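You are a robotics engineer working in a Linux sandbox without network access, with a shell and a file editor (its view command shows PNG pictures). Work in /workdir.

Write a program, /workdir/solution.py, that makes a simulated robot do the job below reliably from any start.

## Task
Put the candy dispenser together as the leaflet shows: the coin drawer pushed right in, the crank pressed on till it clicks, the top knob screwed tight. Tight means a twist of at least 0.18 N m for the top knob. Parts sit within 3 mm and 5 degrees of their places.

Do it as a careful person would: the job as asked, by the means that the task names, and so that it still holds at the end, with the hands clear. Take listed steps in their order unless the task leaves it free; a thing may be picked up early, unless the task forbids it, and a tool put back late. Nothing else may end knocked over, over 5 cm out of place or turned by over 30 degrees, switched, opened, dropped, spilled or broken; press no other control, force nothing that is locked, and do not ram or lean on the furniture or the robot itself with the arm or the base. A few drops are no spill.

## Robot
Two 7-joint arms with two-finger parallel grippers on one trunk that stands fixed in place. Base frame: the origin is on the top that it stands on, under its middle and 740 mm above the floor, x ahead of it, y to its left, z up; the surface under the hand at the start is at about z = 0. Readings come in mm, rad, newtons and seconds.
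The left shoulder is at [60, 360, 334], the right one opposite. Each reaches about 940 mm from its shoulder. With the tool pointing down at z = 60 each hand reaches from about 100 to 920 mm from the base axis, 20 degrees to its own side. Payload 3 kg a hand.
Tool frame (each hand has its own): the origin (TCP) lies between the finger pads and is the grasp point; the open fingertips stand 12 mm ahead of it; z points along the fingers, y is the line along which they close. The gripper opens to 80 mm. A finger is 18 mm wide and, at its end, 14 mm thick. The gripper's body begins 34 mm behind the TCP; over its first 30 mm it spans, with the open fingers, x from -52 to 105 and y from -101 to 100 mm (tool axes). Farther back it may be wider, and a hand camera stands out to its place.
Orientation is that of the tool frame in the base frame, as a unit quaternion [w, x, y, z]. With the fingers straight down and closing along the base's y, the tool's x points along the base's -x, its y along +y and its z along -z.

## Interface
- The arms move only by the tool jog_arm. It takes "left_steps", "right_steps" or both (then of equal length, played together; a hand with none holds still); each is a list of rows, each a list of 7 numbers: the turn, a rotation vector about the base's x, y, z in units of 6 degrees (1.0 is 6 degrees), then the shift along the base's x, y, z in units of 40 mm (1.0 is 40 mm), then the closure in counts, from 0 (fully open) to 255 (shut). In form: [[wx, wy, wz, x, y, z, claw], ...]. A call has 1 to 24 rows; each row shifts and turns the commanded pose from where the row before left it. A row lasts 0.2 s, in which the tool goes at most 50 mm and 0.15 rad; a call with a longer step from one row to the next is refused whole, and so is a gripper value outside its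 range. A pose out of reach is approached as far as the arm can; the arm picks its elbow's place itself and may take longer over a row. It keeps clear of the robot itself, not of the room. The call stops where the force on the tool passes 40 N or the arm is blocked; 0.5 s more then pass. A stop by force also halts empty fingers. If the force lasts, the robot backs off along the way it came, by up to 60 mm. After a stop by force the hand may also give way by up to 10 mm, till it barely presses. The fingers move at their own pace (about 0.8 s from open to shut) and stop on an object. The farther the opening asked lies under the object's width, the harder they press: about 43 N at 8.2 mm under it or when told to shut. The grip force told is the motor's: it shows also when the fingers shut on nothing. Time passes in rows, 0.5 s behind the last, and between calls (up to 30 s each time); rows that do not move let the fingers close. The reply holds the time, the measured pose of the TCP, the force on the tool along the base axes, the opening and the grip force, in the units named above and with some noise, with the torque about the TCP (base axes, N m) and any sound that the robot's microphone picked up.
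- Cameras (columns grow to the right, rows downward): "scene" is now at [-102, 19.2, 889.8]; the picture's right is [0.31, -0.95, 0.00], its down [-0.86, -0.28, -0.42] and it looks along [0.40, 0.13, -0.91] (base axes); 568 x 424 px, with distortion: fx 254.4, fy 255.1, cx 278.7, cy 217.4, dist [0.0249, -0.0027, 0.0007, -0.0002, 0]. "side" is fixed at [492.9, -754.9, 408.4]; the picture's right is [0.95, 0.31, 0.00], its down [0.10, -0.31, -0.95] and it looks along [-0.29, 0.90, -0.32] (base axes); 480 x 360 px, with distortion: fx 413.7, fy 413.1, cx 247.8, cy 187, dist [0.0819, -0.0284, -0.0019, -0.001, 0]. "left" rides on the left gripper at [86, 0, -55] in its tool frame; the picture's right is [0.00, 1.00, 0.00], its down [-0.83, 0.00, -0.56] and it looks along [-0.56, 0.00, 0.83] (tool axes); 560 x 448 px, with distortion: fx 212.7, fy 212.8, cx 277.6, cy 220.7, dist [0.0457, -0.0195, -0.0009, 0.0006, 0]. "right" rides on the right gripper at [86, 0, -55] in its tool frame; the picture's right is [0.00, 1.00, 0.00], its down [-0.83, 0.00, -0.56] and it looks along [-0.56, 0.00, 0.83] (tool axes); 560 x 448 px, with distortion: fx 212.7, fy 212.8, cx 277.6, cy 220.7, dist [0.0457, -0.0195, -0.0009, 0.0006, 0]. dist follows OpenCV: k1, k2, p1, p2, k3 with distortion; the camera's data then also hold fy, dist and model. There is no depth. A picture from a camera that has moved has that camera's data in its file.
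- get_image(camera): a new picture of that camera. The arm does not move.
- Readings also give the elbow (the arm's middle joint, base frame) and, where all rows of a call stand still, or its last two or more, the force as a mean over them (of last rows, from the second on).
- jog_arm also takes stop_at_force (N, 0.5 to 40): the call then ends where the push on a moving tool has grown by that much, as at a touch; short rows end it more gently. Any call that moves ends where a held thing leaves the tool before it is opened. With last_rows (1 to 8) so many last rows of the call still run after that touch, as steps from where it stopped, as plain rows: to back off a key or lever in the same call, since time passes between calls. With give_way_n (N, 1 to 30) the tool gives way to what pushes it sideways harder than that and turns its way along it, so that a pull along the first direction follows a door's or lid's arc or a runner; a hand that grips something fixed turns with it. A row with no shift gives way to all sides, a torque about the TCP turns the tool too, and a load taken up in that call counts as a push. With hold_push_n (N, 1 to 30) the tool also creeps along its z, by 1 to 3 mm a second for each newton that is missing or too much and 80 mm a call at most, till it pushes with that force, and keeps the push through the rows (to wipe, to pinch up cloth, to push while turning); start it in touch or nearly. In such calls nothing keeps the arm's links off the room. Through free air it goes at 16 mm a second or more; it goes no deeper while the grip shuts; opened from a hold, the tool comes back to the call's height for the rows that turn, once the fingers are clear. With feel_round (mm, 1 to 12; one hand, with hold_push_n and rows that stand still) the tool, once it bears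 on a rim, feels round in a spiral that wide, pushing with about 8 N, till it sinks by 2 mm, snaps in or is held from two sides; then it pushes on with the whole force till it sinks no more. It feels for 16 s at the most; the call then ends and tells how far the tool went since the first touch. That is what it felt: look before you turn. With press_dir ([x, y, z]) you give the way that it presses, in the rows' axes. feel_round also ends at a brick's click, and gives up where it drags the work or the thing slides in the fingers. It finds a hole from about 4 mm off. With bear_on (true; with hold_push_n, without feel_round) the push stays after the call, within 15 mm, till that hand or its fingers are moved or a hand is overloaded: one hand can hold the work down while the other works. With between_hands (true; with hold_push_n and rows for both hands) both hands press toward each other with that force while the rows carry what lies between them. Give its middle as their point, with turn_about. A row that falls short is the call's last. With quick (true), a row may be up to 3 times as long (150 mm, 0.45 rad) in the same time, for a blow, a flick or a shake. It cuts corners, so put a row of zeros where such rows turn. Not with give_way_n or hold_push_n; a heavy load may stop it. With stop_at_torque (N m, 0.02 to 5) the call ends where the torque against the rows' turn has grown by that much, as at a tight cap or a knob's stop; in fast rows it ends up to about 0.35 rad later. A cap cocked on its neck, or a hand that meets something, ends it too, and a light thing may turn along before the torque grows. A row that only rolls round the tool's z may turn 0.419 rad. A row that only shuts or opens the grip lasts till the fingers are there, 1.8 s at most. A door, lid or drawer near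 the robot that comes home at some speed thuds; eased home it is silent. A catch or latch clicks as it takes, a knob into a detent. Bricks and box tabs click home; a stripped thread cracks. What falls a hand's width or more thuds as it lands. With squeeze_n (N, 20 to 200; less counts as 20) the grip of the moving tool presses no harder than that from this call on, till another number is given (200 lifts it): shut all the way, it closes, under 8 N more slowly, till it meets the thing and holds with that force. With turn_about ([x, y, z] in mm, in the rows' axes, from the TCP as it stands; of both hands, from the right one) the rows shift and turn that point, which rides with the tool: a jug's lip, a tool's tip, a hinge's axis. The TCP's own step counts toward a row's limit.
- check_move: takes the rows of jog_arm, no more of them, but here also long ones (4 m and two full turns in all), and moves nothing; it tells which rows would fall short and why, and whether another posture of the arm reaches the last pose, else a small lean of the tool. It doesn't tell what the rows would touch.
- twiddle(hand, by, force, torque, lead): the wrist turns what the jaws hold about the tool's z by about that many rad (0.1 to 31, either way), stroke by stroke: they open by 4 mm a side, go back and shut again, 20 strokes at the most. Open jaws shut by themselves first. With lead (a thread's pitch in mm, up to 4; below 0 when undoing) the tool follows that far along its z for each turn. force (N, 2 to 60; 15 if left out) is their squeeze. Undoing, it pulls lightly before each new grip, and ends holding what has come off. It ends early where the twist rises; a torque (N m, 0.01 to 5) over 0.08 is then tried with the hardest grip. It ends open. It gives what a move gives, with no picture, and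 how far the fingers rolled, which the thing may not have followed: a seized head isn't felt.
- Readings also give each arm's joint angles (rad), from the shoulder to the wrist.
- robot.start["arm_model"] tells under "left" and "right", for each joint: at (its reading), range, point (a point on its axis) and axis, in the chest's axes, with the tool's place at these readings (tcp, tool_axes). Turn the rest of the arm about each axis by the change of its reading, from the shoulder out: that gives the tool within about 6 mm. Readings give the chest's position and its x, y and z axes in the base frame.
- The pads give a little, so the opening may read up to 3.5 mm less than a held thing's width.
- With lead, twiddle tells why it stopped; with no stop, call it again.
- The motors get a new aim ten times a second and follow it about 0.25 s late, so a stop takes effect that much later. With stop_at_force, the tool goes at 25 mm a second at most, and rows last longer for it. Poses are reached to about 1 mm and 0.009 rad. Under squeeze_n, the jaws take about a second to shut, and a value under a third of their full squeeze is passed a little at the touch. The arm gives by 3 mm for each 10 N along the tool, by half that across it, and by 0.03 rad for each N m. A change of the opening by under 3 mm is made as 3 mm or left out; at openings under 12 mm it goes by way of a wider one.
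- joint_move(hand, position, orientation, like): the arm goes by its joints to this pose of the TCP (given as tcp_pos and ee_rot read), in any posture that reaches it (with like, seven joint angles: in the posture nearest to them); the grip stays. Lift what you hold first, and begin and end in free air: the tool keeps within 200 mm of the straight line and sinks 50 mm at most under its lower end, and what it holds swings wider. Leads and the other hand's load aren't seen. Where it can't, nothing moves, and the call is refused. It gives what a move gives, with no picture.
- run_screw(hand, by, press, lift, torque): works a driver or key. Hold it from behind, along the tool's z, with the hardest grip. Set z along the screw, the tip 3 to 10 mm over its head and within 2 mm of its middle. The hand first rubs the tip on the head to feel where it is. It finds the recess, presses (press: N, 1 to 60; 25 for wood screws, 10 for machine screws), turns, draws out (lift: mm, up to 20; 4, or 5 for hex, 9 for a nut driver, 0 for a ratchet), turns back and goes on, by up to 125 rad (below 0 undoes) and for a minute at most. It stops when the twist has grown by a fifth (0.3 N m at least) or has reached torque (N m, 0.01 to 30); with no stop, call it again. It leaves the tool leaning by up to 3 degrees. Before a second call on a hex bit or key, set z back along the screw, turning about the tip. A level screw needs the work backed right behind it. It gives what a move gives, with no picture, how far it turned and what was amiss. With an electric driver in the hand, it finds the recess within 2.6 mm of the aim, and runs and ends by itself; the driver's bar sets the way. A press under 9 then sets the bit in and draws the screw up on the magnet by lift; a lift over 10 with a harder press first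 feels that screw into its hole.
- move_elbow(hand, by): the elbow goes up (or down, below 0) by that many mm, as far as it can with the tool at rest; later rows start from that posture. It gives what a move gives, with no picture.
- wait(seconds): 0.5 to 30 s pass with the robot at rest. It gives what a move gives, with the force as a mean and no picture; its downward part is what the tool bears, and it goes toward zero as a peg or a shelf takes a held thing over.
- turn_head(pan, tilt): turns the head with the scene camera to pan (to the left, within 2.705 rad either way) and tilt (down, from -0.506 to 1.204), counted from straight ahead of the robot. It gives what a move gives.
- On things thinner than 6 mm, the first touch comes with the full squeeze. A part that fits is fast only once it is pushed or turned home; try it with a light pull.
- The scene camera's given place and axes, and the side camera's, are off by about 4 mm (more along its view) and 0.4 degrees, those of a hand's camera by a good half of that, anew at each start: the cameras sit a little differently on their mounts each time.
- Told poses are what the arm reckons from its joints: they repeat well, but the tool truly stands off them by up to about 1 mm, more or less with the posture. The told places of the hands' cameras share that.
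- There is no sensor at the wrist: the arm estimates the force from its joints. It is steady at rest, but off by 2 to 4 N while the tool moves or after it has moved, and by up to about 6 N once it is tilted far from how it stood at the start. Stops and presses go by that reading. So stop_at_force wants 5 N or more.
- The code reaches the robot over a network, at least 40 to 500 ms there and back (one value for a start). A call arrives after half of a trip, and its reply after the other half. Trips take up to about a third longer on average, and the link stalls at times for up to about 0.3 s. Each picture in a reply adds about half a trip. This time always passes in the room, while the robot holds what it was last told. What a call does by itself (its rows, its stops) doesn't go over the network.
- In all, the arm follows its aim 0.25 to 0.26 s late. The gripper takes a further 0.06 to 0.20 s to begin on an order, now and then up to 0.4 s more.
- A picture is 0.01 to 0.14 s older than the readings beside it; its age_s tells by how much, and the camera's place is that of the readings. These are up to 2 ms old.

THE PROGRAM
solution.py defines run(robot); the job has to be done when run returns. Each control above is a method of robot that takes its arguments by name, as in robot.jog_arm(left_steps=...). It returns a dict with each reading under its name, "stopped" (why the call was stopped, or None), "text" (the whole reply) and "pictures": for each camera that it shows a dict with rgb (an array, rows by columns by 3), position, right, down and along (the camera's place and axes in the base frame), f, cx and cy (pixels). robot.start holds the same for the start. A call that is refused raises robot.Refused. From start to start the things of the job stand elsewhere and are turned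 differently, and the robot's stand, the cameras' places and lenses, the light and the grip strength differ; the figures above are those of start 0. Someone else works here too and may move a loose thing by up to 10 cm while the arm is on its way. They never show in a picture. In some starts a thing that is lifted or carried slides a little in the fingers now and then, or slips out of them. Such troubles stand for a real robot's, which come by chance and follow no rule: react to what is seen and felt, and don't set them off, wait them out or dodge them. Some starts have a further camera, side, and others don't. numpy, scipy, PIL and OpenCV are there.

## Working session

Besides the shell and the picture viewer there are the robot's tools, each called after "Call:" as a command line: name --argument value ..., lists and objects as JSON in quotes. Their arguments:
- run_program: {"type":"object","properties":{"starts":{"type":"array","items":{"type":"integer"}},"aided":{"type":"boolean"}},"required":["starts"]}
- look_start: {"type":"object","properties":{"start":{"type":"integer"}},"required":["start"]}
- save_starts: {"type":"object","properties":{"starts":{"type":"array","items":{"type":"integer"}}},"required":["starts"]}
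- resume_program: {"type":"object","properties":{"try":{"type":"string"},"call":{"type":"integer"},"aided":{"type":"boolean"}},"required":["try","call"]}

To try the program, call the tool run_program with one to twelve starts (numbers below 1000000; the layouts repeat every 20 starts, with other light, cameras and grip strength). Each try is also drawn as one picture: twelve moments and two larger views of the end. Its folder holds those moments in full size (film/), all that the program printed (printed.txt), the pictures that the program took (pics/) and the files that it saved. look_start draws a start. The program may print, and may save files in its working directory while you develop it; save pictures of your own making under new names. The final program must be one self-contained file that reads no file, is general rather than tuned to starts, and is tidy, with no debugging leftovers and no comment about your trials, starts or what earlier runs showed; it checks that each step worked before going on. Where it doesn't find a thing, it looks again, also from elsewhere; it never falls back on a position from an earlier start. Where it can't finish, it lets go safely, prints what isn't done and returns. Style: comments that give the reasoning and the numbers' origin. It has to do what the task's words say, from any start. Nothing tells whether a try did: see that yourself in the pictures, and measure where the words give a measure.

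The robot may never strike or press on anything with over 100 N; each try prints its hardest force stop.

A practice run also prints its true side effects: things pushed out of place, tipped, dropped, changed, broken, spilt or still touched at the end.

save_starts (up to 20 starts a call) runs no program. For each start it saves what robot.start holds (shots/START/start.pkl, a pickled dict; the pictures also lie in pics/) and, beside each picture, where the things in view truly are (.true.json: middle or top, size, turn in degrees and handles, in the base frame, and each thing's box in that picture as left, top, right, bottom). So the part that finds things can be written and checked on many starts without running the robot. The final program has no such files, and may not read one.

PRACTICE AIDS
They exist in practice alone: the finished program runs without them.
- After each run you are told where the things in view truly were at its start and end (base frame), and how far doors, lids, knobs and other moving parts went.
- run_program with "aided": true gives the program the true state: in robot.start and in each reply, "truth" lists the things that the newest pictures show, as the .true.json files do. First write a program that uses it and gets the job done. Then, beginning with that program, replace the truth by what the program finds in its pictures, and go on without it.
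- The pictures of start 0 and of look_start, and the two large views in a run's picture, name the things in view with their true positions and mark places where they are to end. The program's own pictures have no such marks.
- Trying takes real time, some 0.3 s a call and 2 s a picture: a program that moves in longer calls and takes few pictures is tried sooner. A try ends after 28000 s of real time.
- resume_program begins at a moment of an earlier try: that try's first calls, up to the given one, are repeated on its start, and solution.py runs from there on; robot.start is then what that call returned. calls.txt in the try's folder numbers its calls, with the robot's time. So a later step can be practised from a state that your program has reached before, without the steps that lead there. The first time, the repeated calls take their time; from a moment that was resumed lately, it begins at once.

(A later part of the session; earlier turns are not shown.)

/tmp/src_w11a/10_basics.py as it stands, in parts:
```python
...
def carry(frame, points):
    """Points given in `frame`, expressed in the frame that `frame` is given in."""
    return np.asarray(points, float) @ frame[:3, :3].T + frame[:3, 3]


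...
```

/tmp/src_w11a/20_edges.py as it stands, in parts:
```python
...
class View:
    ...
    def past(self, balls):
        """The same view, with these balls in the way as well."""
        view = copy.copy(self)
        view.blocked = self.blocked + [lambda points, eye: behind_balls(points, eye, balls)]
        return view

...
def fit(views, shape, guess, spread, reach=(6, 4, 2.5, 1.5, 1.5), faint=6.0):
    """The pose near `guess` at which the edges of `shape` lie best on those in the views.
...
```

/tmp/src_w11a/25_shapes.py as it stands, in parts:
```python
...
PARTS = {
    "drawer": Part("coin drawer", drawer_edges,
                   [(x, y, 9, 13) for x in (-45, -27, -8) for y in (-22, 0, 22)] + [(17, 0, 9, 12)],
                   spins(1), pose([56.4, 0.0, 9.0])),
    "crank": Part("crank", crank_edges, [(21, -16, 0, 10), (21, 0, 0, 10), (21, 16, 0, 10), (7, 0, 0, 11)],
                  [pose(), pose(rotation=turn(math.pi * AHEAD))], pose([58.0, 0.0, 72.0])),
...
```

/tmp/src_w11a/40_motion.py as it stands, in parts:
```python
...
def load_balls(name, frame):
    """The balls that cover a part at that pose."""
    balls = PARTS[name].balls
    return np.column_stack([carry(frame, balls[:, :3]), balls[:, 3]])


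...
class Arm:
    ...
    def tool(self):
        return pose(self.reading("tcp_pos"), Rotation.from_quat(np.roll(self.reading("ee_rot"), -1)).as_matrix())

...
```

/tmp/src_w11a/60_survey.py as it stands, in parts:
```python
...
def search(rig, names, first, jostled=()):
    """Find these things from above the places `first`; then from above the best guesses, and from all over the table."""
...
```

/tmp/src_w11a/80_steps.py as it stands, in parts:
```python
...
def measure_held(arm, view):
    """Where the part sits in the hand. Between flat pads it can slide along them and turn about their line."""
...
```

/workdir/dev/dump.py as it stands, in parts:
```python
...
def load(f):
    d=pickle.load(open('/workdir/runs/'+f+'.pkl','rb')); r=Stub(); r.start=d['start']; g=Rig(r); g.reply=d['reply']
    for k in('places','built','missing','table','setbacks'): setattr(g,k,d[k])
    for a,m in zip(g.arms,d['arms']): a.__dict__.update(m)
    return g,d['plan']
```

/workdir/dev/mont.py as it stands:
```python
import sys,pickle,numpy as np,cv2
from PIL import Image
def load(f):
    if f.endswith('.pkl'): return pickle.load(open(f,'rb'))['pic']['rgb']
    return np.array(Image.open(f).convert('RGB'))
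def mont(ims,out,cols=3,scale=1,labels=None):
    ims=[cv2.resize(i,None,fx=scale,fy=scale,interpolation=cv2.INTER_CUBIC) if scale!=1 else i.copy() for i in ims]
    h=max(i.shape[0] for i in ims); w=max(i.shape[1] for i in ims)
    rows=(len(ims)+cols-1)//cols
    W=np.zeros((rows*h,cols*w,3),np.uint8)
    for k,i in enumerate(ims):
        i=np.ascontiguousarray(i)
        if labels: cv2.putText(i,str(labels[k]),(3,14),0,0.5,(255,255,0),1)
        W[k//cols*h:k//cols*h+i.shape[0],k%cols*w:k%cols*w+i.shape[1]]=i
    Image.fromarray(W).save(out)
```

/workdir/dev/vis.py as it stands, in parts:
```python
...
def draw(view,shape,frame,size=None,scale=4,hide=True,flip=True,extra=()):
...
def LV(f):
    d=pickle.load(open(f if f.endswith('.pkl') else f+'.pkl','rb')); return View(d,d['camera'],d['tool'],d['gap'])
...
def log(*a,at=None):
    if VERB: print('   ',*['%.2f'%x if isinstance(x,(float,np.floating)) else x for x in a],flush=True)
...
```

```bash
cd /workdir && grep -E " v(55|58|63) " runs/047_start155/full.txt | grep -v joint_move | cut -c1-230 | head -40; echo; grep -E " v(49|52|57) " runs/047_start156/full.txt | grep -v joint_move | cut -c1-230 | head -40; grep -E " v5 " runs/047_start155/full.txt | cut -c1-250
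```

```text
784.4 v55 jog_arm left 4 rows d=[ -0.8   1.1 -10.7] claw 255  | pos [214.3, -140.4, 247.8] F [1.7, -1.0, -2.1] M [0.11, 0.02, -0.01] gap 67.3 | 
785.9 v55 jog_arm left 3 rows d=[-0.6 -0.2  0.5] claw 255  | pos [213.3, -140.5, 248.6] F [1.3, 0.4, -2.8] M [-0.03, -0.03, 0.03] gap 67.3 | 
787.9 v55 jog_arm left 8 rows d=[  0.4  -0.1 -10.3] claw 255 {'stop_at_force': 6.0} | pos [213.7, -141.0, 246.0] F [1.0, -0.1, -1.8] M [0.0, -0.05, 0.02] gap 67.3 | stopped in row 5 (left hand): the force on the tool changed by as
789.6 v55 jog_arm left 7 rows d=[-0.   0.4 -7.7] claw 255 {'stop_at_force': 6.0} | pos [213.8, -140.9, 245.8] F [1.8, -0.5, -1.4] M [-0.05, 0.02, -0.02] gap 67.3 | stopped in row 4 (left hand): the force on the tool changed by as 
793.8 v55 jog_arm left 8 rows d=[ -0.1   0.  199.9] claw 255  | pos [212.8, -139.9, 445.7] F [1.5, -0.8, -2.2] M [0.03, 0.0, 0.03] gap 67.3 | 
800.7 v55 jog_arm left 4 rows d=[ -0.2  -0.1 -45.4] claw 255  | pos [262.5, -181.3, 400.1] F [0.7, 0.5, -1.7] M [-0.07, -0.05, -0.03] gap 67.3 | 
812.3 v58 jog_arm left 4 rows d=[ 0.5 -0.5 -9.7] claw 255  | pos [214.6, -140.8, 249.2] F [1.3, -0.4, -2.5] M [0.07, 0.07, 0.09] gap 67.3 | 
814.2 v58 jog_arm left 8 rows d=[  0.1   0.4 -10.3] claw 255 {'stop_at_force': 6.0} | pos [215.1, -140.7, 245.6] F [1.0, -0.7, 0.1] M [0.06, -0.02, -0.02] gap 67.3 | stopped in row 5 (left hand): the force on the tool changed by a
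816.0 v58 jog_arm left 6 rows d=[-0.4  0.3 -6.7] claw 255 {'stop_at_force': 6.0} | pos [215.1, -140.6, 245.5] F [0.0, -1.8, -0.7] M [0.1, -0.09, 0.0] gap 67.3 | stopped in row 4 (left hand): the force on the tool changed by as muc
818.4 v58 jog_arm left 8 rows d=[  0.    0.  200.8] claw 255  | pos [214.5, -140.1, 447.1] F [0.7, 0.1, -2.3] M [0.0, -0.01, -0.04] gap 67.3 | 
824.9 v58 jog_arm left 7 rows d=[   0.     0.8 -268.8] claw 255  | pos [496.2, 306.2, 177.8] F [0.2, -1.2, -2.9] M [0.05, 0.0, 0.02] gap 67.3 | 
827.6 v58 jog_arm left 5 rows d=[ -0.3   0.5 -38.9] claw 255  | pos [495.8, 306.9, 138.8] F [0.5, -0.6, -2.7] M [0.11, -0.03, -0.04] gap 67.3 | 
830.9 v58 jog_arm left 12 rows d=[  0.1  -0.2 -25.9] claw 255 {'stop_at_force': 8.0} | pos [495.6, 307.7, 112.4] F [0.3, 0.2, -1.2] M [0.03, 0.0, -0.13] gap 67.3 | 
832.1 v58 jog_arm left 1 rows d=[0. 0. 0.] claw 0  | pos [495.6, 307.7, 112.4] F [0.4, 0.2, -0.2] M [0.03, 0.01, -0.14] gap 80.2 | 
836.5 v58 jog_arm left 17 rows d=[  0.3  -1.8 333.8] claw 0  | pos [495.8, 306.2, 446.1] F [1.1, -1.0, -1.4] M [0.04, 0.0, -0.12] gap 80.2 | 
842.2 v58 jog_arm left 3 rows d=[-0.3 -0.2  0. ] claw 0  | pos [495.4, 306.2, 445.6] F [1.3, -0.2, -0.8] M [-0.02, -0.02, -0.05] gap 80.2 | 
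880.0 v63 jog_arm left 4 rows d=[ 0.5  0.1 -9.1] claw 255  | pos [212.3, -141.2, 250.7] F [0.4, 0.7, -1.3] M [-0.08, -0.09, -0.06] gap 66.1 | 
882.0 v63 jog_arm left 8 rows d=[  0.2  -0.  -10.3] claw 255 {'stop_at_force': 6.0} | pos [212.3, -141.4, 248.9] F [1.6, 1.3, -0.1] M [-0.09, 0.07, -0.08] gap 66.1 | stopped in row 5 (left hand): the force on the tool changed by a
883.6 v63 jog_arm left 7 rows d=[ 0.2  0.2 -8.5] claw 255 {'stop_at_force': 6.0} | pos [212.4, -141.6, 248.9] F [1.6, 1.0, 0.2] M [-0.1, 0.05, -0.07] gap 66.1 | stopped in row 4 (left hand): the force on the tool changed by as muc
887.5 v63 jog_arm left 8 rows d=[  0.    0.  198.9] claw 255  | pos [212.7, -141.0, 429.5] F [1.0, 0.2, 0.0] M [-0.04, -0.05, 0.01] gap 2.3 | stopped in row 8 (left hand): the held thing left the tool; the commanded pose is now th
888.8 v63 jog_arm left 1 rows d=[0. 0. 0.] claw 190  | pos [212.6, -141.2, 429.6] F [1.0, -0.1, 0.3] M [-0.01, -0.03, 0.0] gap 20.1 | 
891.0 v63 jog_arm left 6 rows d=[-0.2 -0.4 18.2] claw 190  | pos [212.4, -141.3, 447.4] F [0.5, -0.8, -1.7] M [0.03, -0.1, -0.06] gap 20.1 | 
895.2 v63 jog_arm left 1 rows d=[0. 0. 0.] claw 0  | pos [254.5, -141.1, 352.3] F [0.3, 0.5, -0.9] M [-0.2, 0.06, 0.03] gap 79.4 | 

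645.6 v49 jog_arm right 4 rows d=[ -0.7   0.7 -10. ] claw 255  | pos [405.3, 66.1, 247.7] F [-0.1, -0.2, -2.5] M [-0.04, -0.06, 0.21] gap 66.6 | 
647.0 v49 jog_arm right 3 rows d=[-0.4 -0.   0.2] claw 255  | pos [405.3, 66.0, 247.8] F [-0.4, 0.2, -2.4] M [-0.09, -0.1, 0.22] gap 66.6 | 
649.1 v49 jog_arm right 8 rows d=[-0.4  0.1 -9.9] claw 255 {'stop_at_force': 6.0} | pos [404.2, 66.3, 243.2] F [-1.4, 0.2, 1.0] M [-0.15, -0.09, 0.2] gap 66.6 | stopped in row 6 (right hand): the force on the tool changed by as mu
650.9 v49 jog_arm right 5 rows d=[ 0.7 -0.2 -5.3] claw 255 {'stop_at_force': 6.0} | pos [404.4, 66.6, 242.9] F [-1.0, 1.2, -0.9] M [-0.13, -0.28, 0.15] gap 66.6 | stopped in row 4 (right hand): the force on the tool changed by as 
653.3 v49 jog_arm right 8 rows d=[  0.    0.  202.4] claw 255  | pos [403.6, 66.1, 445.3] F [-0.9, 0.5, -4.0] M [-0.11, -0.21, 0.1] gap 66.6 | 
657.9 v49 jog_arm right 4 rows d=[  0.1  -0.8 -45.4] claw 255  | pos [432.5, 122.3, 399.8] F [-0.9, -0.6, -1.5] M [0.11, -0.21, 0.04] gap 66.6 | 
668.9 v52 jog_arm right 4 rows d=[ -0.6   0.9 -10.3] claw 255  | pos [404.9, 65.8, 247.9] F [-0.4, 0.3, -1.4] M [-0.08, -0.07, 0.24] gap 66.6 | 
671.1 v52 jog_arm right 8 rows d=[  0.2   0.2 -10.1] claw 255 {'stop_at_force': 6.0} | pos [404.7, 66.4, 243.1] F [-1.5, -0.2, 0.5] M [0.03, -0.12, 0.17] gap 66.6 | stopped in row 7 (right hand): the force on the tool changed by a
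672.8 v52 jog_arm right 5 rows d=[ 0.4 -0.4 -5.3] claw 255 {'stop_at_force': 6.0} | pos [404.7, 66.2, 243.1] F [-0.1, -0.2, -0.4] M [-0.02, 0.03, 0.12] gap 66.6 | stopped in row 4 (right hand): the force on the tool changed by as 
675.5 v52 jog_arm right 9 rows d=[  0.    0.  202.1] claw 255  | pos [404.6, 65.4, 446.0] F [-0.3, 0.4, -2.9] M [-0.08, 0.05, 0.04] gap 66.6 | 
680.8 v52 jog_arm right 7 rows d=[   0.3   -0.3 -268.9] claw 255  | pos [372.4, 261.9, 176.3] F [-1.2, 0.0, -1.6] M [-0.06, -0.09, 0.15] gap 66.6 | 
682.6 v52 jog_arm right 5 rows d=[  0.1   0.2 -38.5] claw 255  | pos [372.2, 262.0, 137.8] F [-0.7, 0.2, -1.2] M [-0.06, -0.25, 0.24] gap 66.6 | 
685.9 v52 jog_arm right 12 rows d=[  0.3   0.1 -26. ] claw 255 {'stop_at_force': 8.0} | pos [372.7, 262.2, 111.9] F [-0.2, 0.3, -0.6] M [0.08, -0.01, 0.17] gap 66.6 | 
687.1 v52 jog_arm right 1 rows d=[0. 0. 0.] claw 0  | pos [372.6, 262.2, 112.0] F [-0.4, 0.4, 0.2] M [0.07, -0.01, 0.18] gap 79.6 | 
691.4 v52 jog_arm right 17 rows d=[ -0.4   0.2 333.2] claw 0  | pos [371.7, 262.7, 444.8] F [-0.4, -0.3, -1.8] M [0.14, -0.19, 0.06] gap 79.6 | 
697.1 v52 jog_arm right 3 rows d=[-0.2  0.1 -0.3] claw 0  | pos [372.6, 262.0, 446.0] F [-0.8, 0.1, -1.9] M [-0.04, -0.07, 0.01] gap 79.6 | 
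734.0 v57 jog_arm right 4 rows d=[  0.8   0.1 -10.6] claw 255  | pos [406.3, 67.3, 248.4] F [-1.4, 0.6, -1.2] M [-0.06, -0.19, 0.18] gap 66.8 | 
736.5 v57 jog_arm right 8 rows d=[ -0.1   0.2 -10.3] claw 255 {'stop_at_force': 6.0} | pos [406.2, 67.1, 237.8] F [-1.0, -0.3, -0.3] M [0.07, -0.19, 0.28] gap 66.8 | 
737.7 v57 jog_arm right 1 rows d=[0. 0. 0.] claw 0  | pos [406.2, 67.1, 237.8] F [-0.8, -0.1, 0.0] M [0.07, -0.19, 0.28] gap 79.7 | 
740.0 v57 jog_arm right 7 rows d=[ 0.  0. 65.] claw 0  | pos [405.8, 66.9, 302.8] F [0.2, 0.2, -2.3] M [-0.18, -0.04, 0.02] gap 79.7 | 
71.7 v5 jog_arm left 6 rows d=[  1.9   1.4 -59.9] claw 115  | pos [250.7, -164.0, 272.3] F [0.5, -0.2, -0.1] M [-0.01, -0.05, -0.03] gap 44.1 | 
75.0 v5 jog_arm left 12 rows d=[  0.9   0.4 -26.3] claw 115 {'stop_at_force': 8.0} | pos [252.4, -164.0, 246.0] F [0.5, -0.2, -0.9] M [0.04, -0.01, 0.0] gap 44.1 | 
76.5 v5 jog_arm left 3 rows d=[-0.8  0.4 -0. ] claw 115  | pos [252.2, -163.5, 246.0] F [-0.1, -0.3, 1.1] M [0.07, -0.07, 0.02] gap 44.1 | 
78.5 v5 jog_arm left 1 rows d=[0. 0. 0.] claw 255  | pos [252.4, -163.4, 245.9] F [0.6, -0.4, 1.0] M [0.13, -0.03, 0.03] gap 6.1 | 
80.4 v5 jog_arm left 5 rows d=[-0.8 -0.2  8.1] claw 255  | pos [250.4, -163.7, 249.5] F [0.5, -0.3, -12.4] M [0.0, -0.01, -0.02] gap 6.1 | 
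82.1 v5 jog_arm left 4 rows d=[1.2 0.1 4.5] claw 255  | pos [252.0, -163.7, 257.6] F [-0.4, 0.7, -12.8] M [-0.04, 0.0, 0.02] gap 6.1 | 
83.2 v5 jog_arm left 1 rows d=[ 0.4 -0.1  3.6] claw 255  | pos [252.6, -163.6, 261.8] F [0.2, -1.8, -12.5] M [0.23, 0.03, -0.01] gap 6.1 | 
88.8 v5 jog_arm left 24 rows d=[-30.1  27.2  -5.5] claw 255  | pos [220.5, -137.0, 257.0] F [1.4, -0.2, -12.9] M [-0.02, 0.11, -0.08] gap 6.1 | 
92.0 v5 jog_arm left 11 rows d=[-12.5  11.4  -2.3] claw 255  | pos [210.5, -128.7, 260.0] F [4.3, -4.3, 5.3] M [-0.17, -0.3, -0.1] gap 5.7 | 
94.9 v5 jog_arm left 10 rows d=[ -0.5   3.7 -14. ] claw 255  | pos [211.2, -128.6, 257.0] F [7.5, -7.4, 27.1] M [-0.18, -0.22, -0.19] gap 5.7 | 
97.2 v5 jog_arm left 1 rows d=[0. 0. 0.] claw 179  | pos [211.2, -128.7, 256.7] F [0.8, 0.1, -1.9] M [-0.04, 0.05, -0.08] gap 23.9 | 
99.1 v5 jog_arm left 5 rows d=[ 0.   0.  76.2] claw 179  | pos [206.7, -122.2, 317.6] F [1.5, 0.9, -0.9] M [-0.08, 0.15, 0.02] gap 23.9 | 
101.2 v5 jog_arm left 6 rows d=[ 4.5 -6.5 15.3] claw 179  | pos [211.9, -129.0, 332.5] F [1.1, 0.5, 0.3] M [-0.11, 0.11, 0.04] gap 23.9 | 
104.7 v5 joint_move left   | pos [495.1, 269.1, 410.1] F [0.8, -0.2, 0.9] M [0.03, 0.03, 0.02] gap 23.9 | 
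107.7 v5 joint_move left   | pos [289.8, 640.3, 470.2] F [0.6, -0.4, 0.1] M [0.01, 0.07, 0.04] gap 23.9 | 
110.4 v5 joint_move right   | pos [250.4, -124.3, 351.6] F [1.8, -2.1, 2.9] M [0.42, -0.01, -0.17] gap 80.2 | 
111.9 v5 jog_arm right 1 rows d=[0. 0. 0.] claw 0  | pos [250.8, -124.7, 351.8] F [1.8, -2.0, 2.9] M [0.41, -0.01, -0.16] gap 80.2 | 
```

```bash
cd /workdir && sed -n 14,32p runs/047_start155/log.txt | cut -c1-200; cat dev/dump.py; cat > /tmp/k3.py <<'E'
exec(open('dev/vis.py').read())
for n in (5,6,49,50,53,55,58,63,64):
    d=pickle.load(open(f'runs/047_start155/v{n:03d}.pkl','rb'))
    print(n,{k:(t['centre'],t['tilt'],t['yaw']) for k,t in d['T'].items() if k in('base','gasket','guard','wheel','globe')})
for n in (43,49,52,57,58):
    d=pickle.load(open(f'runs/047_start156/v{n:03d}.pkl','rb'))
    print(n,{k:(t['centre'],t['tilt'],t['yaw']) for k,t in d['T'].items() if k in('base','gasket','guard','wheel','globe')})
E
python3 /tmp/k3.py; grep -n "gasket" runs/047_start155/log.txt | tail -8 | cut -c1-220
```

```text
  27/ 23 v4 STEP placing the base
  27/ 23 v4 here inf
  27/ 36 v4 station [ 260. -175.] 105 [] 0.10 inf
  27/ 44 v4 station [ 210. -125.] 90 [] 0.30 6.70
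  27/ 52 v4 station [ 210. -175.] 90 [] 0.20 7.00
  27/ 58 v4 station [ 250.6 -165.1] 75 ['ring'] 2.00 inf
  27/ 65 v4 station [ 210. -175.] 60 ['ring'] 2.20 7.30
  69/ 66 v5 base 0.94 385 | true-est [ 1.4 -0.3  0.5] yaw 1
  99/ 66 v5 SETBACK the left hand did not get where it was sent [d01]
 112/ 67 v6 find base 0.94 | true-est [0. 4. 0.] yaw 104
 112/ 68 v6 find guard 0.90 | true-est [2. 5. 0.] yaw -0
 112/ 68 v6 find gasket 0.90 | true-est [3.  2.  0.3]
 112/ 68 v6 find ring 0.94 | true-est [3.  2.  0.5]
 112/ 69 v6 find knob 0.91 | true-est [2. 3. 0.]
 112/ 73 v6 find crank 0.00 | true-est [ 1. 51. -5.] yaw -71
 112/ 73 v6 front [None, None, None, None]
 123/ 74 v7 front [None, None, None, np.float64(1.0)]
 128/ 74 v8 front [None, None, np.float64(1.0), np.float64(1.0)]
 137/ 76 v9 front [np.float64(0.0018816868273543387), None, np.float64(1.0), np.float64(1.0)]
exec(open('/workdir/dev/vis.py').read())
import time
def log(*a,**k): print(*a)
class Stub:
    class Refused(Exception): pass
def load(f):
    d=pickle.load(open('/workdir/runs/'+f+'.pkl','rb')); r=Stub(); r.start=d['start']; g=Rig(r); g.reply=d['reply']
    for k in('places','built','missing','table','setbacks'): setattr(g,k,d[k])
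    for a,m in zip(g.arms,d['arms']): a.__dict__.update(m)
    return g,d['plan']
5 {'base': ([250.0, -164.0, 134.0], 0, -87.0), 'wheel': ([238.0, 249.0, 11.0], 0, 149.0), 'guard': ([224.0, -313.0, 9.0], 0, -80.0), 'gasket': ([123.0, 92.0, 5.0], 0, 102.0), 'globe': ([496.0, 307.0, 53.0], 0, -44.0)}
6 {'base': ([216.0, -131.0, 134.0], 0, -166.0), 'wheel': ([238.0, 249.0, 11.0], 0, 149.0), 'guard': ([224.0, -313.0, 9.0], 0, -80.0), 'gasket': ([123.0, 92.0, 5.0], 0, 102.0), 'globe': ([496.0, 307.0, 53.0], 0, -44.0)}
49 {'base': ([215.0, -138.0, 134.0], 0, -179.0), 'wheel': ([215.0, -141.0, 111.0], 0, -179.0), 'guard': ([215.0, -141.0, 131.0], 0, -60.0), 'gasket': ([216.0, -140.0, 149.0], 1, 131.0), 'globe': ([496.0, 307.0, 53.0], 0, -44.0)}
50 {'base': ([215.0, -138.0, 134.0], 0, -179.0), 'wheel': ([215.0, -141.0, 111.0], 0, -179.0), 'guard': ([215.0, -141.0, 131.0], 1, -60.0), 'gasket': ([214.0, -137.0, 130.0], 0, 129.0), 'globe': ([496.0, 307.0, 53.0], 0, -44.0)}
53 {'base': ([215.0, -138.0, 134.0], 0, -179.0), 'wheel': ([215.0, -141.0, 111.0], 0, -179.0), 'guard': ([215.0, -141.0, 131.0], 1, -60.0), 'gasket': ([214.0, -137.0, 130.0], 0, 129.0), 'globe': ([185.0, -196.0, 341.0], 0, -105.0)}
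55 {'base': ([215.0, -138.0, 134.0], 0, -179.0), 'wheel': ([215.0, -141.0, 111.0], 0, -179.0), 'guard': ([215.0, -141.0, 131.0], 1, -60.0), 'gasket': ([214.0, -137.0, 130.0], 0, 129.0), 'globe': ([215.0, -143.0, 200.0], 0, -102.0)}
58 {'base': ([215.0, -138.0, 134.0], 0, -179.0), 'wheel': ([215.0, -141.0, 111.0], 0, -179.0), 'guard': ([215.0, -141.0, 132.0], 4, -60.0), 'gasket': ([213.0, -136.0, 130.0], 1, 129.0), 'globe': ([215.0, -140.0, 199.0], 0, -28.0)}
63 {'base': ([215.0, -138.0, 134.0], 0, -179.0), 'wheel': ([215.0, -141.0, 111.0], 0, -179.0), 'guard': ([215.0, -141.0, 132.0], 4, -59.0), 'gasket': ([213.0, -136.0, 130.0], 1, 129.0), 'globe': ([215.0, -141.0, 197.0], 1, -86.0)}
64 {'base': ([215.0, -138.0, 134.0], 0, -179.0), 'wheel': ([215.0, -141.0, 111.0], 0, -179.0), 'guard': ([215.0, -140.0, 131.0], 0, -59.0), 'gasket': ([215.0, -141.0, 127.0], 0, 130.0), 'globe': ([215.0, -141.0, 179.0], 0, -85.0)}
43 {'base': ([408.0, 67.0, 134.0], 0, 106.0), 'wheel': ([405.0, 66.0, 111.0], 0, 104.0), 'guard': ([405.0, 66.0, 131.0], 0, -132.0), 'gasket': ([405.0, 67.0, 149.0], 2, -111.0), 'globe': ([373.0, 261.0, 53.0], 0, -82.0)}
49 {'base': ([408.0, 67.0, 134.0], 0, 106.0), 'wheel': ([405.0, 66.0, 111.0], 0, 104.0), 'guard': ([405.0, 66.0, 131.0], 0, -132.0), 'gasket': ([406.0, 67.0, 127.0], 0, -111.0), 'globe': ([406.0, 65.0, 199.0], 0, -96.0)}
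52 {'base': ([408.0, 67.0, 134.0], 0, 106.0), 'wheel': ([405.0, 66.0, 111.0], 0, 104.0), 'guard': ([405.0, 66.0, 131.0], 0, -132.0), 'gasket': ([406.0, 67.0, 127.0], 0, -111.0), 'globe': ([406.0, 65.0, 199.0], 0, -96.0)}
57 {'base': ([408.0, 67.0, 134.0], 0, 106.0), 'wheel': ([405.0, 66.0, 111.0], 0, 104.0), 'guard': ([405.0, 66.0, 131.0], 0, -132.0), 'gasket': ([406.0, 67.0, 127.0], 0, -111.0), 'globe': ([405.0, 67.0, 200.0], 0, -97.0)}
58 {'base': ([408.0, 67.0, 134.0], 0, 106.0), 'wheel': ([405.0, 66.0, 111.0], 0, 104.0), 'guard': ([405.0, 66.0, 131.0], 0, -132.0), 'gasket': ([405.0, 66.0, 127.0], 0, -111.0), 'globe': ([406.0, 66.0, 179.0], 0, -97.0)}
42: 212/118 v11 find gasket 0.91 | true-est [3.  2.  0.3]
117: 692/168 v44 STEP putting on the globe gasket
118: 695/170 v44 take gasket right lean 47 cost 0.12
119: 697/170 v45 find gasket 0.85 | true-est [4.  0.  0.3]
120: 702/170 v46 lying gasket 0.94 165 | true-est [1.1 0.7 0.3]
123: 721/171 v48 in hand gasket 6.80 (0.95, 121, array([3.1, 0.1, 0.5]), array([0.1, 0.1, 0.6])) (0.97, 120, array([2.6, 0.3, 1.4]), array([ 0.9, -0.1,  0.9])) | true-est [-2.1  0.1  2.7]
125: 727/172 v49 in hand gasket 6.80 (0.76, 120, array([-0. ,  0. ,  0.1]), array([ 0.1, -0.3,  0.1])) (0.77, 120, array([-0.6,  0.3,  1. ]), array([ 0.8, -0.4,  0.5])) | true-est [1.1 0.7 0.5]
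127: 739/172 v50 seated gasket 0.01 | true-est [1.2 1.2 3.3]
```

```bash
cd /workdir && sed -n 121,127p runs/047_start155/log.txt | cut -c1-220; grep -E " v49 " runs/047_start155/full.txt | cut -c1-200; cat > /tmp/g1.py <<'E'
exec(open('dev/vis.py').read())
import re
ims=[]
for r in sorted(glob.glob('runs/04[37]_start*')+glob.glob('runs/03[47]_start*')):
    f=r+'/log.txt' if os.path.exists(r+'/log.txt') else r+'/printed.txt'
    for l in open(f):
        m=re.search(r'v(\d+) seated gasket',l)
        if not m: continue
        n=int(m.group(1)); d=pickle.load(open(f'{r}/v{n:03d}.pkl','rb')); v=LV(f'{r}/v{n:03d}')
        seat=d['places']['base']@PARTS['gasket'].seat
        F=fit([v],gasket_edges,seat,[2.5,2.5,2,0.02,0.02,0]); G=fit([v],gasket_edges,seat,[2.5,2.5,.01,0.001,0.001,0]); B=fit([v],base_edges,d['places']['base'],[2,2,.7,0,0,.1])
        print(r[5:],(F.frame-seat)[:3,3],'%.2f'%F.support,(G.frame-seat)[:3,3],'%.2f'%G.support,'base',(B.frame-d['places']['base'])[:2,3],'true',np.array(d['T']['gasket']['centre'])-carry(seat,[0,0,4.7]))
        if r[-3:] in('155','156','154'): ims.append(draw(v,gasket_edges,seat,400))
cv2.imwrite('/tmp/k1.png',np.hstack(ims)[...,::-1])
E
python3 /tmp/g1.py
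```

```text
 721/171 v48 base 0.47 767 | true-est [1.8 1.4 0.1] yaw -1
 721/171 v48 rod [ 1.2  0.9 -0. ] 0.85 88
 721/171 v48 in hand gasket 6.80 (0.95, 121, array([3.1, 0.1, 0.5]), array([0.1, 0.1, 0.6])) (0.97, 120, array([2.6, 0.3, 1.4]), array([ 0.9, -0.1,  0.9])) | true-est [-2.1  0.1  2.7]
 727/171 v49 base 0.38 144 | true-est [ 2.2 -2.8  0.1] yaw 2
 727/172 v49 in hand gasket 6.80 (0.76, 120, array([-0. ,  0. ,  0.1]), array([ 0.1, -0.3,  0.1])) (0.77, 120, array([-0.6,  0.3,  1. ]), array([ 0.8, -0.4,  0.5])) | true-est [1.1 0.7 0.5]
 735/172 v49 down 1.86 | true-est [ 0.5  0.8 -0. ]
 739/172 v50 seated gasket 0.01 | true-est [1.2 1.2 3.3]
729.8 v49 jog_arm right 4 rows d=[ 0.3  3.1 -9.3] claw 255  | pos [205.8, -94.2, 149.1] F [1.6, -3.5, 2.2] M [0.47, -0.03, -0.01] gap 6.8 | 
731.3 v49 jog_arm right 3 rows d=[-1.3 -0.2 -0.3] claw 255  | pos [204.1, -94.3, 148.9] F [1.5, -3.0, 2.0] M [0.52, 0.05, -0.02] gap 6.8 | 
733.9 v49 jog_arm right 8 rows d=[  0.4  -0.1 -10.1] claw 255 {'stop_at_force': 6.0} | pos [204.3, -94.1, 140.6] F [1.5, -1.8, 4.0] M [0.43, -0.2, 0.06] gap 6.8 | stopped in row 8 (right hand): the fo
735.3 v49 jog_arm right 3 rows d=[ 0.2 -0.3 -1.8] claw 255 {'stop_at_force': 6.0} | pos [204.3, -94.1, 140.6] F [1.4, -1.8, 4.0] M [0.42, -0.2, 0.06] gap 6.8 | stopped in row 3 (right hand): the force
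736.6 v49 jog_arm right 1 rows d=[0. 0. 0.] claw 176  | pos [204.3, -94.1, 140.5] F [1.6, -1.8, 3.7] M [0.41, -0.2, 0.05] gap 24.7 | 
738.9 v49 jog_arm right 7 rows d=[ 0.   0.  65.1] claw 176  | pos [204.0, -94.8, 205.2] F [1.7, -0.7, 2.8] M [0.34, -0.13, -0.04] gap 24.7 | 
034_start104 [ 1.03 -2.82  3.37] 0.50 [ 0.4  -0.12 -0.  ] 0.44 base [-0.04 -0.46] true [ 0.31 -0.48  0.3 ]
034_start118 [ 0.55 -0.11  0.35] 0.50 [ 0.46 -0.21  0.  ] 0.52 base [-0.06 -0.03] true [0.31 0.3  0.3 ]
034_start120 [-0.38  0.24  0.1 ] 0.50 [-0.37  0.15  0.  ] 0.51 base [ 0.31 -0.01] true [0.14 0.6  0.3 ]
037_start121 [-0.01  0.71  0.21] 0.69 [0.12 0.58 0.  ] 0.68 base [-0.43 -0.06] true [ 1.44 -0.08  0.3 ]
037_start122 [-0.28 -0.41 -0.14] 0.60 [-0.28 -0.43 -0.  ] 0.62 base [-0.16  0.05] true [ 0.16 -0.23  0.3 ]
037_start123 [ 0.48 -1.9   2.52] 0.42 [ 0.1  -0.46 -0.  ] 0.46 base [-0.59 -0.1 ] true [ 0.09 -0.65  0.3 ]
037_start138 [ 0.68  0.29 -0.28] 0.48 [ 0.78  0.34 -0.  ] 0.49 base [-0.24 -0.06] true [-0.04  0.99  0.3 ]
037_start139 [-0.09 -0.74  0.32] 0.54 [-0.17 -0.64  0.  ] 0.57 base [-0.34  0.06] true [ 0.97 -0.16  0.3 ]
043_start142 [ 0.35 -2.5   2.18] 0.45 [ 0.07 -1.24 -0.  ] 0.59 base [-0.28 -0.39] true [ 0.87 -1.18  0.3 ]
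043_start143 [ 0.74 -0.96  1.03] 0.57 [ 0.4  -0.87 -0.  ] 0.53 base [0.09 0.06] true [ 0.76 -0.38  0.3 ]
043_start144 [ 1.12 -2.36  3.75] 0.48 [ 0.17 -0.38 -0.  ] 0.41 base [ 0.18 -0.16] true [-0.6   0.01  0.3 ]
043_start146 [-0.35  0.09 -0.55] 0.65 [-0.52  0.1  -0.  ] 0.62 base [-0.17 -0.29] true [-0.12  0.14  0.3 ]
043_start147 [ 0.64 -0.23 -0.66] 0.58 [ 0.8  -0.27 -0.  ] 0.57 base [ 0.45 -0.28] true [ 0.5  -0.33  0.3 ]
043_start148 [-0.22 -3.35  4.67] 0.57 [-0.47 -0.37 -0.  ] 0.49 base [ 0.01 -0.06] true [ 0.16 -0.16  2.3 ]
043_start149 [0.14 0.51 1.3 ] 0.44 [ 0.2   0.97 -0.  ] 0.47 base [-0.11 -0.16] true [ 0.85 -0.19  0.3 ]
047_start150 [-0.11  0.26 -0.37] 0.58 [-0.07  0.36 -0.  ] 0.57 base [-0.36 -0.3 ] true [0.   0.28 0.3 ]
047_start151 [-0.8   0.51 -0.18] 0.56 [-0.79  0.52 -0.  ] 0.56 base [-0.58 -0.23] true [0.22 0.32 0.3 ]
047_start153 [-0.24 -0.05 -0.6 ] 0.56 [-0.17 -0.2  -0.  ] 0.57 base [-0.25  0.32] true [ 0.45 -0.86  0.3 ]
047_start154 [0.39 0.37 0.39] 0.53 [0.36 0.44 0.  ] 0.54 base [-0.42  0.4 ] true [ 0.95 -0.54  0.3 ]
047_start155 [-0.11  0.62  2.39] 0.49 [ 0.27 -0.73  0.  ] 0.38 base [ 1.58 -3.5 ] true [1.24 1.16 3.3 ]
047_start156 [-0.08  1.25  1.86] 0.48 [-0.1   0.36  0.  ] 0.39 base [0.08 0.2 ] true [1.43 0.33 0.3 ]
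047_start157 [ 0.53 -0.13  0.23] 0.48 [ 0.48 -0.15  0.  ] 0.48 base [-0.12  0.22] true [ 0.56 -0.99  2.3 ]
```

View /tmp/k1.png

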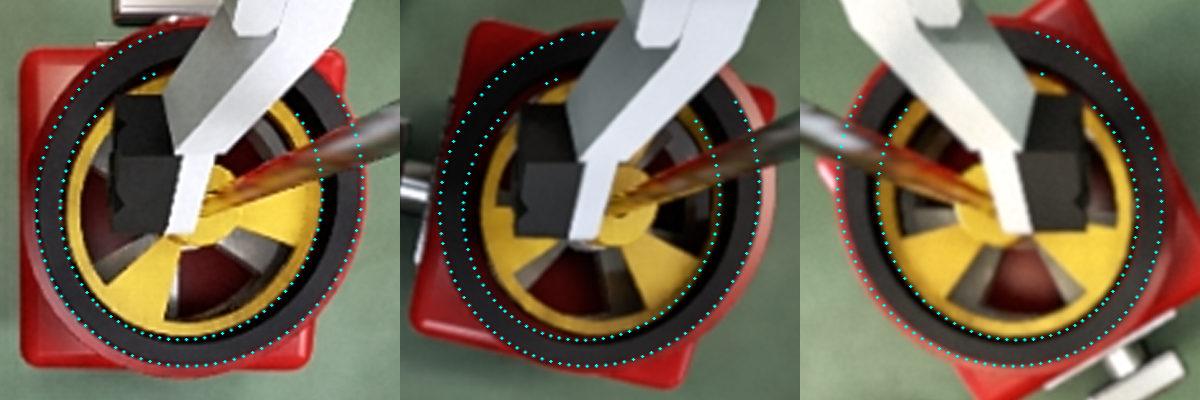

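```bash
cd /workdir && cat > /tmp/g2.py <<'E'
exec(open('dev/vis.py').read())
import re
class A: pass
out={'gasket':[], 'globe':[]}
for r in sorted(glob.glob('runs/04[37]_start*')+glob.glob('runs/03[47]_start*')):
    f=r+'/log.txt' if os.path.exists(r+'/log.txt') else r+'/printed.txt'
    L=open(f).read().split('\n')
    for i,l in enumerate(L):
        m=re.search(r'v(\d+) in hand (gasket|globe)',l)
        if not m or ' rod ' in L[i-1]: continue
        n=int(m.group(1)); name=m.group(2); d=pickle.load(open(f'{r}/v{n:03d}.pkl','rb')); v=LV(f'{r}/v{n:03d}')
        if 'guard' not in d['T'] or name not in d['T']: continue
        base=d['places']['base']; vv=v.past(load_balls(name,v.tool@d['held']))
        a=A(); a.holds=name; a.held=d['held']; held=v.tool@measure_held(a,v)
        mid=carry(held,[0,0,4.7 if name=='gasket' else 52.5]); off=(np.array(d['T'][name]['centre'])-mid)[:2]
        tr=np.array(d['T']['guard']['centre'])[:2]
        B=fit([vv],base_edges,base,[5,5,.7,0,0,.1],(9,6,4,2.5,1.5,1.5))
        u=vv if name=='gasket' else v
        G=fit([u],guard_edges,base@PARTS['guard'].seat,[2,2,0.3,0,0,.2],(6,4,2.5,1.5,1.5))
        e=[tr-X[:2,3] for X in (base,B.frame,G.frame)]
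        out[name].append([*off,*np.ravel(e)])
        print(r[5:],name,'held',off,'lookouts',e[0],'close',e[1],'%.2f'%B.support,B.count,'guard',e[2],'%.2f'%G.support,G.count)
for k,o in out.items():
    o=np.array(o); print(k,'rms',[np.sqrt((o[:,j:j+2]**2).sum(1).mean()).round(2) for j in(0,2,4,6)],'rel',[np.sqrt(((o[:,j:j+2]-o[:,:2])**2).sum(1).mean()).round(2) for j in(2,4,6)])
E
python3 /tmp/g2.py
```

```text
Traceback (most recent call last):
  File "/tmp/g2.py", line 14, in <module>
    a=A(); a.holds=name; a.held=d['held']; held=v.tool@measure_held(a,v)
                                                       ~~~~~~~~~~~~^^^^^
  File "/workdir/src/80_steps.py", line 30, in measure_held
    log("in hand", arm.holds, arm.gap, *[(round(f.support, 2), f.count, (inverse(view.tool) @ f.frame)[:3, 3], turn_vector((inverse(view.tool) @ f.frame)[:3, :3]) / DEG) for f in (found, slid)], at=(arm.holds, view.tool @ held))  #DBG
                              ^^^^^^^
AttributeError: 'A' object has no attribute 'gap'
```

```bash
cd /workdir && sed -i 's/a.holds=name;/a.holds=name; a.gap=0;/' /tmp/g2.py && python3 /tmp/g2.py
```

```text
034_start104 gasket held [ 0.53 -0.21] lookouts [0.78 2.05] close [0.31 1.52] 0.53 140 guard [-0.05  0.96] 0.65 145
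034_start118 gasket held [0.61 0.37] lookouts [-1.12  1.44] close [-0.69  0.3 ] 0.52 144 guard [-0.48  0.3 ] 0.84 149
034_start118 globe held [-0.2   0.94] lookouts [0.06 1.1 ] close [-0.29  0.9 ] 0.97 154 guard [0.26 0.35] 0.69 246
034_start120 gasket held [0.06 0.3 ] lookouts [-0.49  0.34] close [ 0.14 -0.4 ] 0.53 148 guard [-0.05 -0.14] 0.81 152
034_start120 globe held [0.59 0.52] lookouts [ 0.44 -0.67] close [ 0.59 -0.31] 0.59 317 guard [0.68 0.32] 0.63 246
037_start121 gasket held [0.39 0.22] lookouts [1.84 0.01] close [ 0.44 -0.08] 0.57 142 guard [ 0.41 -0.21] 0.83 149
037_start122 gasket held [ 0.41 -0.79] lookouts [ 0.32 -0.99] close [ 0.16 -1.23] 0.55 140 guard [ 0.34 -0.17] 0.75 157
037_start122 globe held [ 0.07 -0.7 ] lookouts [-0.45  0.97] close [-0.59 -0.15] 0.99 157 guard [-0.33  0.61] 0.78 244
037_start123 gasket held [-0.61 -1.06] lookouts [1.47 0.3 ] close [0.09 0.35] 0.44 138 guard [ 0.22 -0.16] 0.54 152
037_start123 globe held [-0.82 -0.12] lookouts [0.91 1.37] close [-0.46  0.56] 0.57 190 guard [-0.77  0.77] 0.72 246
037_start138 gasket held [0.74 0.61] lookouts [-1.3   0.07] close [-1.04 -0.01] 0.57 140 guard [-0.55  0.38] 0.85 148
037_start138 globe held [ 0.4  -0.97] lookouts [-1.32 -1.33] close [-1.48 -0.81] 0.50 319 guard [-0.3  -1.28] 0.64 245
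037_start139 gasket held [0.18 0.18] lookouts [1.86 1.16] close [0.97 0.84] 0.59 142 guard [0.69 1.05] 0.71 150
037_start139 globe held [0.09 0.06] lookouts [-0.36  0.22] close [-0.17 -0.68] 0.57 317 guard [-0.45  0.24] 0.80 245
043_start142 gasket held [ 0.42 -1.12] lookouts [1.76 0.14] close [ 0.87 -0.18] 0.52 142 guard [0.7  0.15] 0.77 151
043_start142 globe held [-0.02 -0.21] lookouts [0.34 0.28] close [0.4  0.37] 1.00 155 guard [0.28 0.25] 0.80 245
043_start143 gasket held [ 0.13 -0.63] lookouts [-0.05 -0.49] close [-0.24 -0.38] 0.58 141 guard [-0.07  0.22] 0.74 151
043_start143 globe held [-0.12 -0.83] lookouts [-0.2  -0.49] close [-0.16 -0.7 ] 0.59 318 guard [-0.69  0.25] 0.64 246
043_start144 gasket held [ 0.2  -0.68] lookouts [-0.07  0.35] close [0.4  0.01] 0.49 135 guard [-0.15  0.34] 0.68 143
043_start144 globe held [-1.    0.03] lookouts [-0.14 -0.12] close [-0.33 -0.06] 0.99 156 guard [0.01 0.24] 0.66 246
043_start146 gasket held [-0.49  0.08] lookouts [-0.66 -0.78] close [-0.12 -0.86] 0.58 145 guard [-0.11 -0.48] 0.84 153
043_start146 globe held [0.82 0.1 ] lookouts [ 1.93 -0.33] close [ 1.51 -0.45] 0.98 158 guard [ 1.85 -0.51] 0.66 246
043_start147 gasket held [ 0.13 -0.15] lookouts [-0.34  1.02] close [0.5  0.67] 0.55 142 guard [0.06 0.13] 0.83 154
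043_start147 globe held [0.09 0.28] lookouts [0.82 1.52] close [0.55 2.  ] 0.46 318 guard [0.61 0.47] 0.83 245
043_start148 gasket held [ 1.32 -0.23] lookouts [1.39 2.12] close [1.16 0.84] 0.55 141 guard [1.46 0.99] 0.72 155
043_start148 globe held [-0.15 -0.16] lookouts [-0.17  1.66] close [-0.17  0.38] 0.60 317 guard [0.27 1.22] 0.66 245
043_start149 gasket held [ 0.56 -0.35] lookouts [1.08 1.06] close [0.85 0.81] 0.57 141 guard [0.68 0.07] 0.79 137
043_start149 globe held [0.1  0.28] lookouts [-0.11  0.99] close [-0.16  0.35] 0.98 159 guard [0.33 0.4 ] 0.67 246
047_start150 gasket held [0.42 0.43] lookouts [0.33 0.76] close [0.   0.28] 0.57 137 guard [ 0.15 -0.17] 0.78 144
047_start150 globe held [0.48 0.03] lookouts [-0.09  0.78] close [-0.26  0.76] 0.98 156 guard [0.63 0.79] 0.60 246
047_start151 gasket held [ 1.1  -0.22] lookouts [0.61 0.2 ] close [ 0.13 -0.  ] 0.48 145 guard [ 0.81 -0.01] 0.81 154
047_start151 gasket held [0.9  0.37] lookouts [1.74 0.38] close [-0.34 -0.1 ] 0.54 143 guard [ 0.15 -0.07] 0.82 154
047_start151 gasket held [-0.11  0.9 ] lookouts [1.12 1.64] close [-0.22  0.47] 0.52 137 guard [0.27 0.63] 0.84 158
047_start151 gasket held [ 0.93 -0.  ] lookouts [ 1.13 -0.41] close [-0.93 -4.02] 0.36 135 guard [ 0.27 -0.58] 0.81 164
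047_start151 globe held [-0.15  0.61] lookouts [-0.3  -0.47] close [-0.12  0.26] 0.98 156 guard [0.27 0.83] 0.59 246
047_start153 gasket held [-0.3 -0.9] lookouts [1.21 1.59] close [0.45 1.14] 0.59 136 guard [0.43 0.62] 0.75 146
047_start153 globe held [0.56 0.24] lookouts [0.62 0.6 ] close [ 0.35 -0.39] 0.47 317 guard [ 0.82 -0.16] 0.76 245
047_start154 gasket held [ 0.46 -0.52] lookouts [ 1.39 -0.97] close [ 0.95 -0.54] 0.51 134 guard [ 0.56 -0.36] 0.79 152
047_start154 globe held [0.06 0.27] lookouts [ 0.34 -0.4 ] close [ 0.35 -0.34] 0.60 319 guard [0.39 0.67] 0.71 244
047_start155 gasket held [1.13 0.7 ] lookouts [1.67 1.37] close [ 2.21 -2.78] 0.37 145 guard [0.75 0.37] 0.83 148
047_start155 globe held [ 0.41 -1.21] lookouts [ 1.13 -0.06] close [3.07 1.66] 0.39 319 guard [ 0.86 -0.47] 0.59 247
047_start155 globe held [ 0.82 -0.03] lookouts [ 1.19 -0.56] close [ 1.05 -0.32] 0.99 156 guard [ 0.72 -1.06] 0.42 244
047_start155 globe held [ 1.05 -0.31] lookouts [ 1.28 -0.47] close [ 0.84 -0.07] 1.00 156 guard [ 0.74 -0.74] 0.43 244
047_start156 gasket held [ 0.49 -0.49] lookouts [-0.58 -1.38] close [ 0.43 -0.67] 0.46 136 guard [ 1.21 -0.81] 0.77 161
047_start156 globe held [ 0.41 -0.28] lookouts [-0.61  0.53] close [-0.16  0.02] 0.94 156 guard [0.3  0.34] 0.58 246
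047_start156 globe held [0.21 0.1 ] lookouts [-0.28  0.43] close [-0.3   0.13] 0.95 157 guard [0.18 0.38] 0.56 246
047_start156 globe held [ 0.62 -0.45] lookouts [-0.3  -0.94] close [1.66 1.57] 0.34 318 guard [-0.05 -0.68] 0.67 244
047_start157 gasket held [ 0.51 -0.43] lookouts [-0.18  0.87] close [-0.44  0.01] 0.51 150 guard [-0.35 -0.  ] 0.87 148
047_start157 globe held [-0.04  0.04] lookouts [-1.45 -0.12] close [-1.08 -0.15] 0.60 318 guard [-0.3  -0.05] 0.67 244
gasket rms [np.float64(0.84), np.float64(1.55), np.float64(1.38), np.float64(0.74)] rel [np.float64(1.53), np.float64(1.56), np.float64(0.91)]
globe rms [np.float64(0.71), np.float64(1.14), np.float64(1.22), np.float64(0.89)] rel [np.float64(1.15), np.float64(1.23), np.float64(0.8)]
```

```bash
cd /workdir && cat dev/ed.py dev/e42.py dev/mkres.py dev/res.py
```

```text
def sub(f,a,b):
    f='/workdir/src/'+f; s=open(f).read(); assert s.count(a)==1,(f,a,s.count(a)); open(f,'w').write(s.replace(a,b))

def run(robot):
    rig=restore(robot,None,None)
    def step(rig):
        if not rig.setbacks: raise Trouble('start')
    def check():
        persist(rig,step)
        log('AFTER',rig.places['globe'][:3,3],tilt_of(rig.places['globe'])/DEG)
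        view_from(rig,rig.places['globe'][:2,3]); log('TRUTH',_S['T']['globe'])
    rig.missing['globe']=rig.places['globe'][:3,3]
    check()
# usage: mkres.py RUN VIEW [until] [pushed] [prep code]   -> writes dev/state.py
import sys,pickle,glob,numpy as np
run,view=sys.argv[1],int(sys.argv[2]); until=sys.argv[3] if len(sys.argv)>3 else None
pushed=len(sys.argv)>4 and sys.argv[4]=='1'; prep=sys.argv[5] if len(sys.argv)>5 else 'pass'
d=pickle.load(open('/workdir/runs/%s/v%03d.pkl'%(run,view),'rb')); mounts={}
for f in sorted(glob.glob('/workdir/runs/%s/v*.pkl'%run)):
    e=pickle.load(open(f,'rb'))
    n=e.get('arm') or ('right' if e['other'][0][0][1]>0 else 'left')
    mounts[n]=(np.linalg.inv(e['tool'])@e['camera']).tolist()
st=dict(table=d['table'].tolist(),places={k:v.tolist() for k,v in d['places'].items()},built=d['built'],mounts=mounts,held=None if d['held'] is None else d['held'].tolist(),holds=d['holds'])
open('/workdir/dev/state.py','w').write('\nSTATE=%r\nUNTIL=%r\nPUSHED=%r\ndef PREP(rig):\n    %s\n'%(st,until,pushed,prep))
print(d['built'],list(d['places']),d['holds'],list(mounts))

# resume helper: rebuild the rig's knowledge from a saved view, and go on with the steps from there
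def restore(robot,run_dir,view,mounts=None):
    rig=Rig(robot); d=STATE
    rig.table=np.array(d['table'],np.float32); rig.places={k:np.array(v) for k,v in d['places'].items()}; rig.built=list(d['built'])
    for a in rig.arms: a.mount=np.array(d['mounts'][a.name])
    return rig
def run(robot):
    rig=restore(robot,None,None)
    PREP(rig)
    steps=[("placing the base", place_base)] if 'drawer' not in rig.built else []
    for name, part in PARTS.items():
        steps.append((f"putting on the {part.title}", lambda rig, name=name: put_on(rig, name)))
        if name == "drawer" and not PUSHED: steps.append(("pushing the drawer home", push_drawer))
        if name==UNTIL: break
    else: steps.append(("tightening the knob", tighten_knob))
    for t,s in steps:
        log('STEP',t); persist(rig,s)
    log('END')
```

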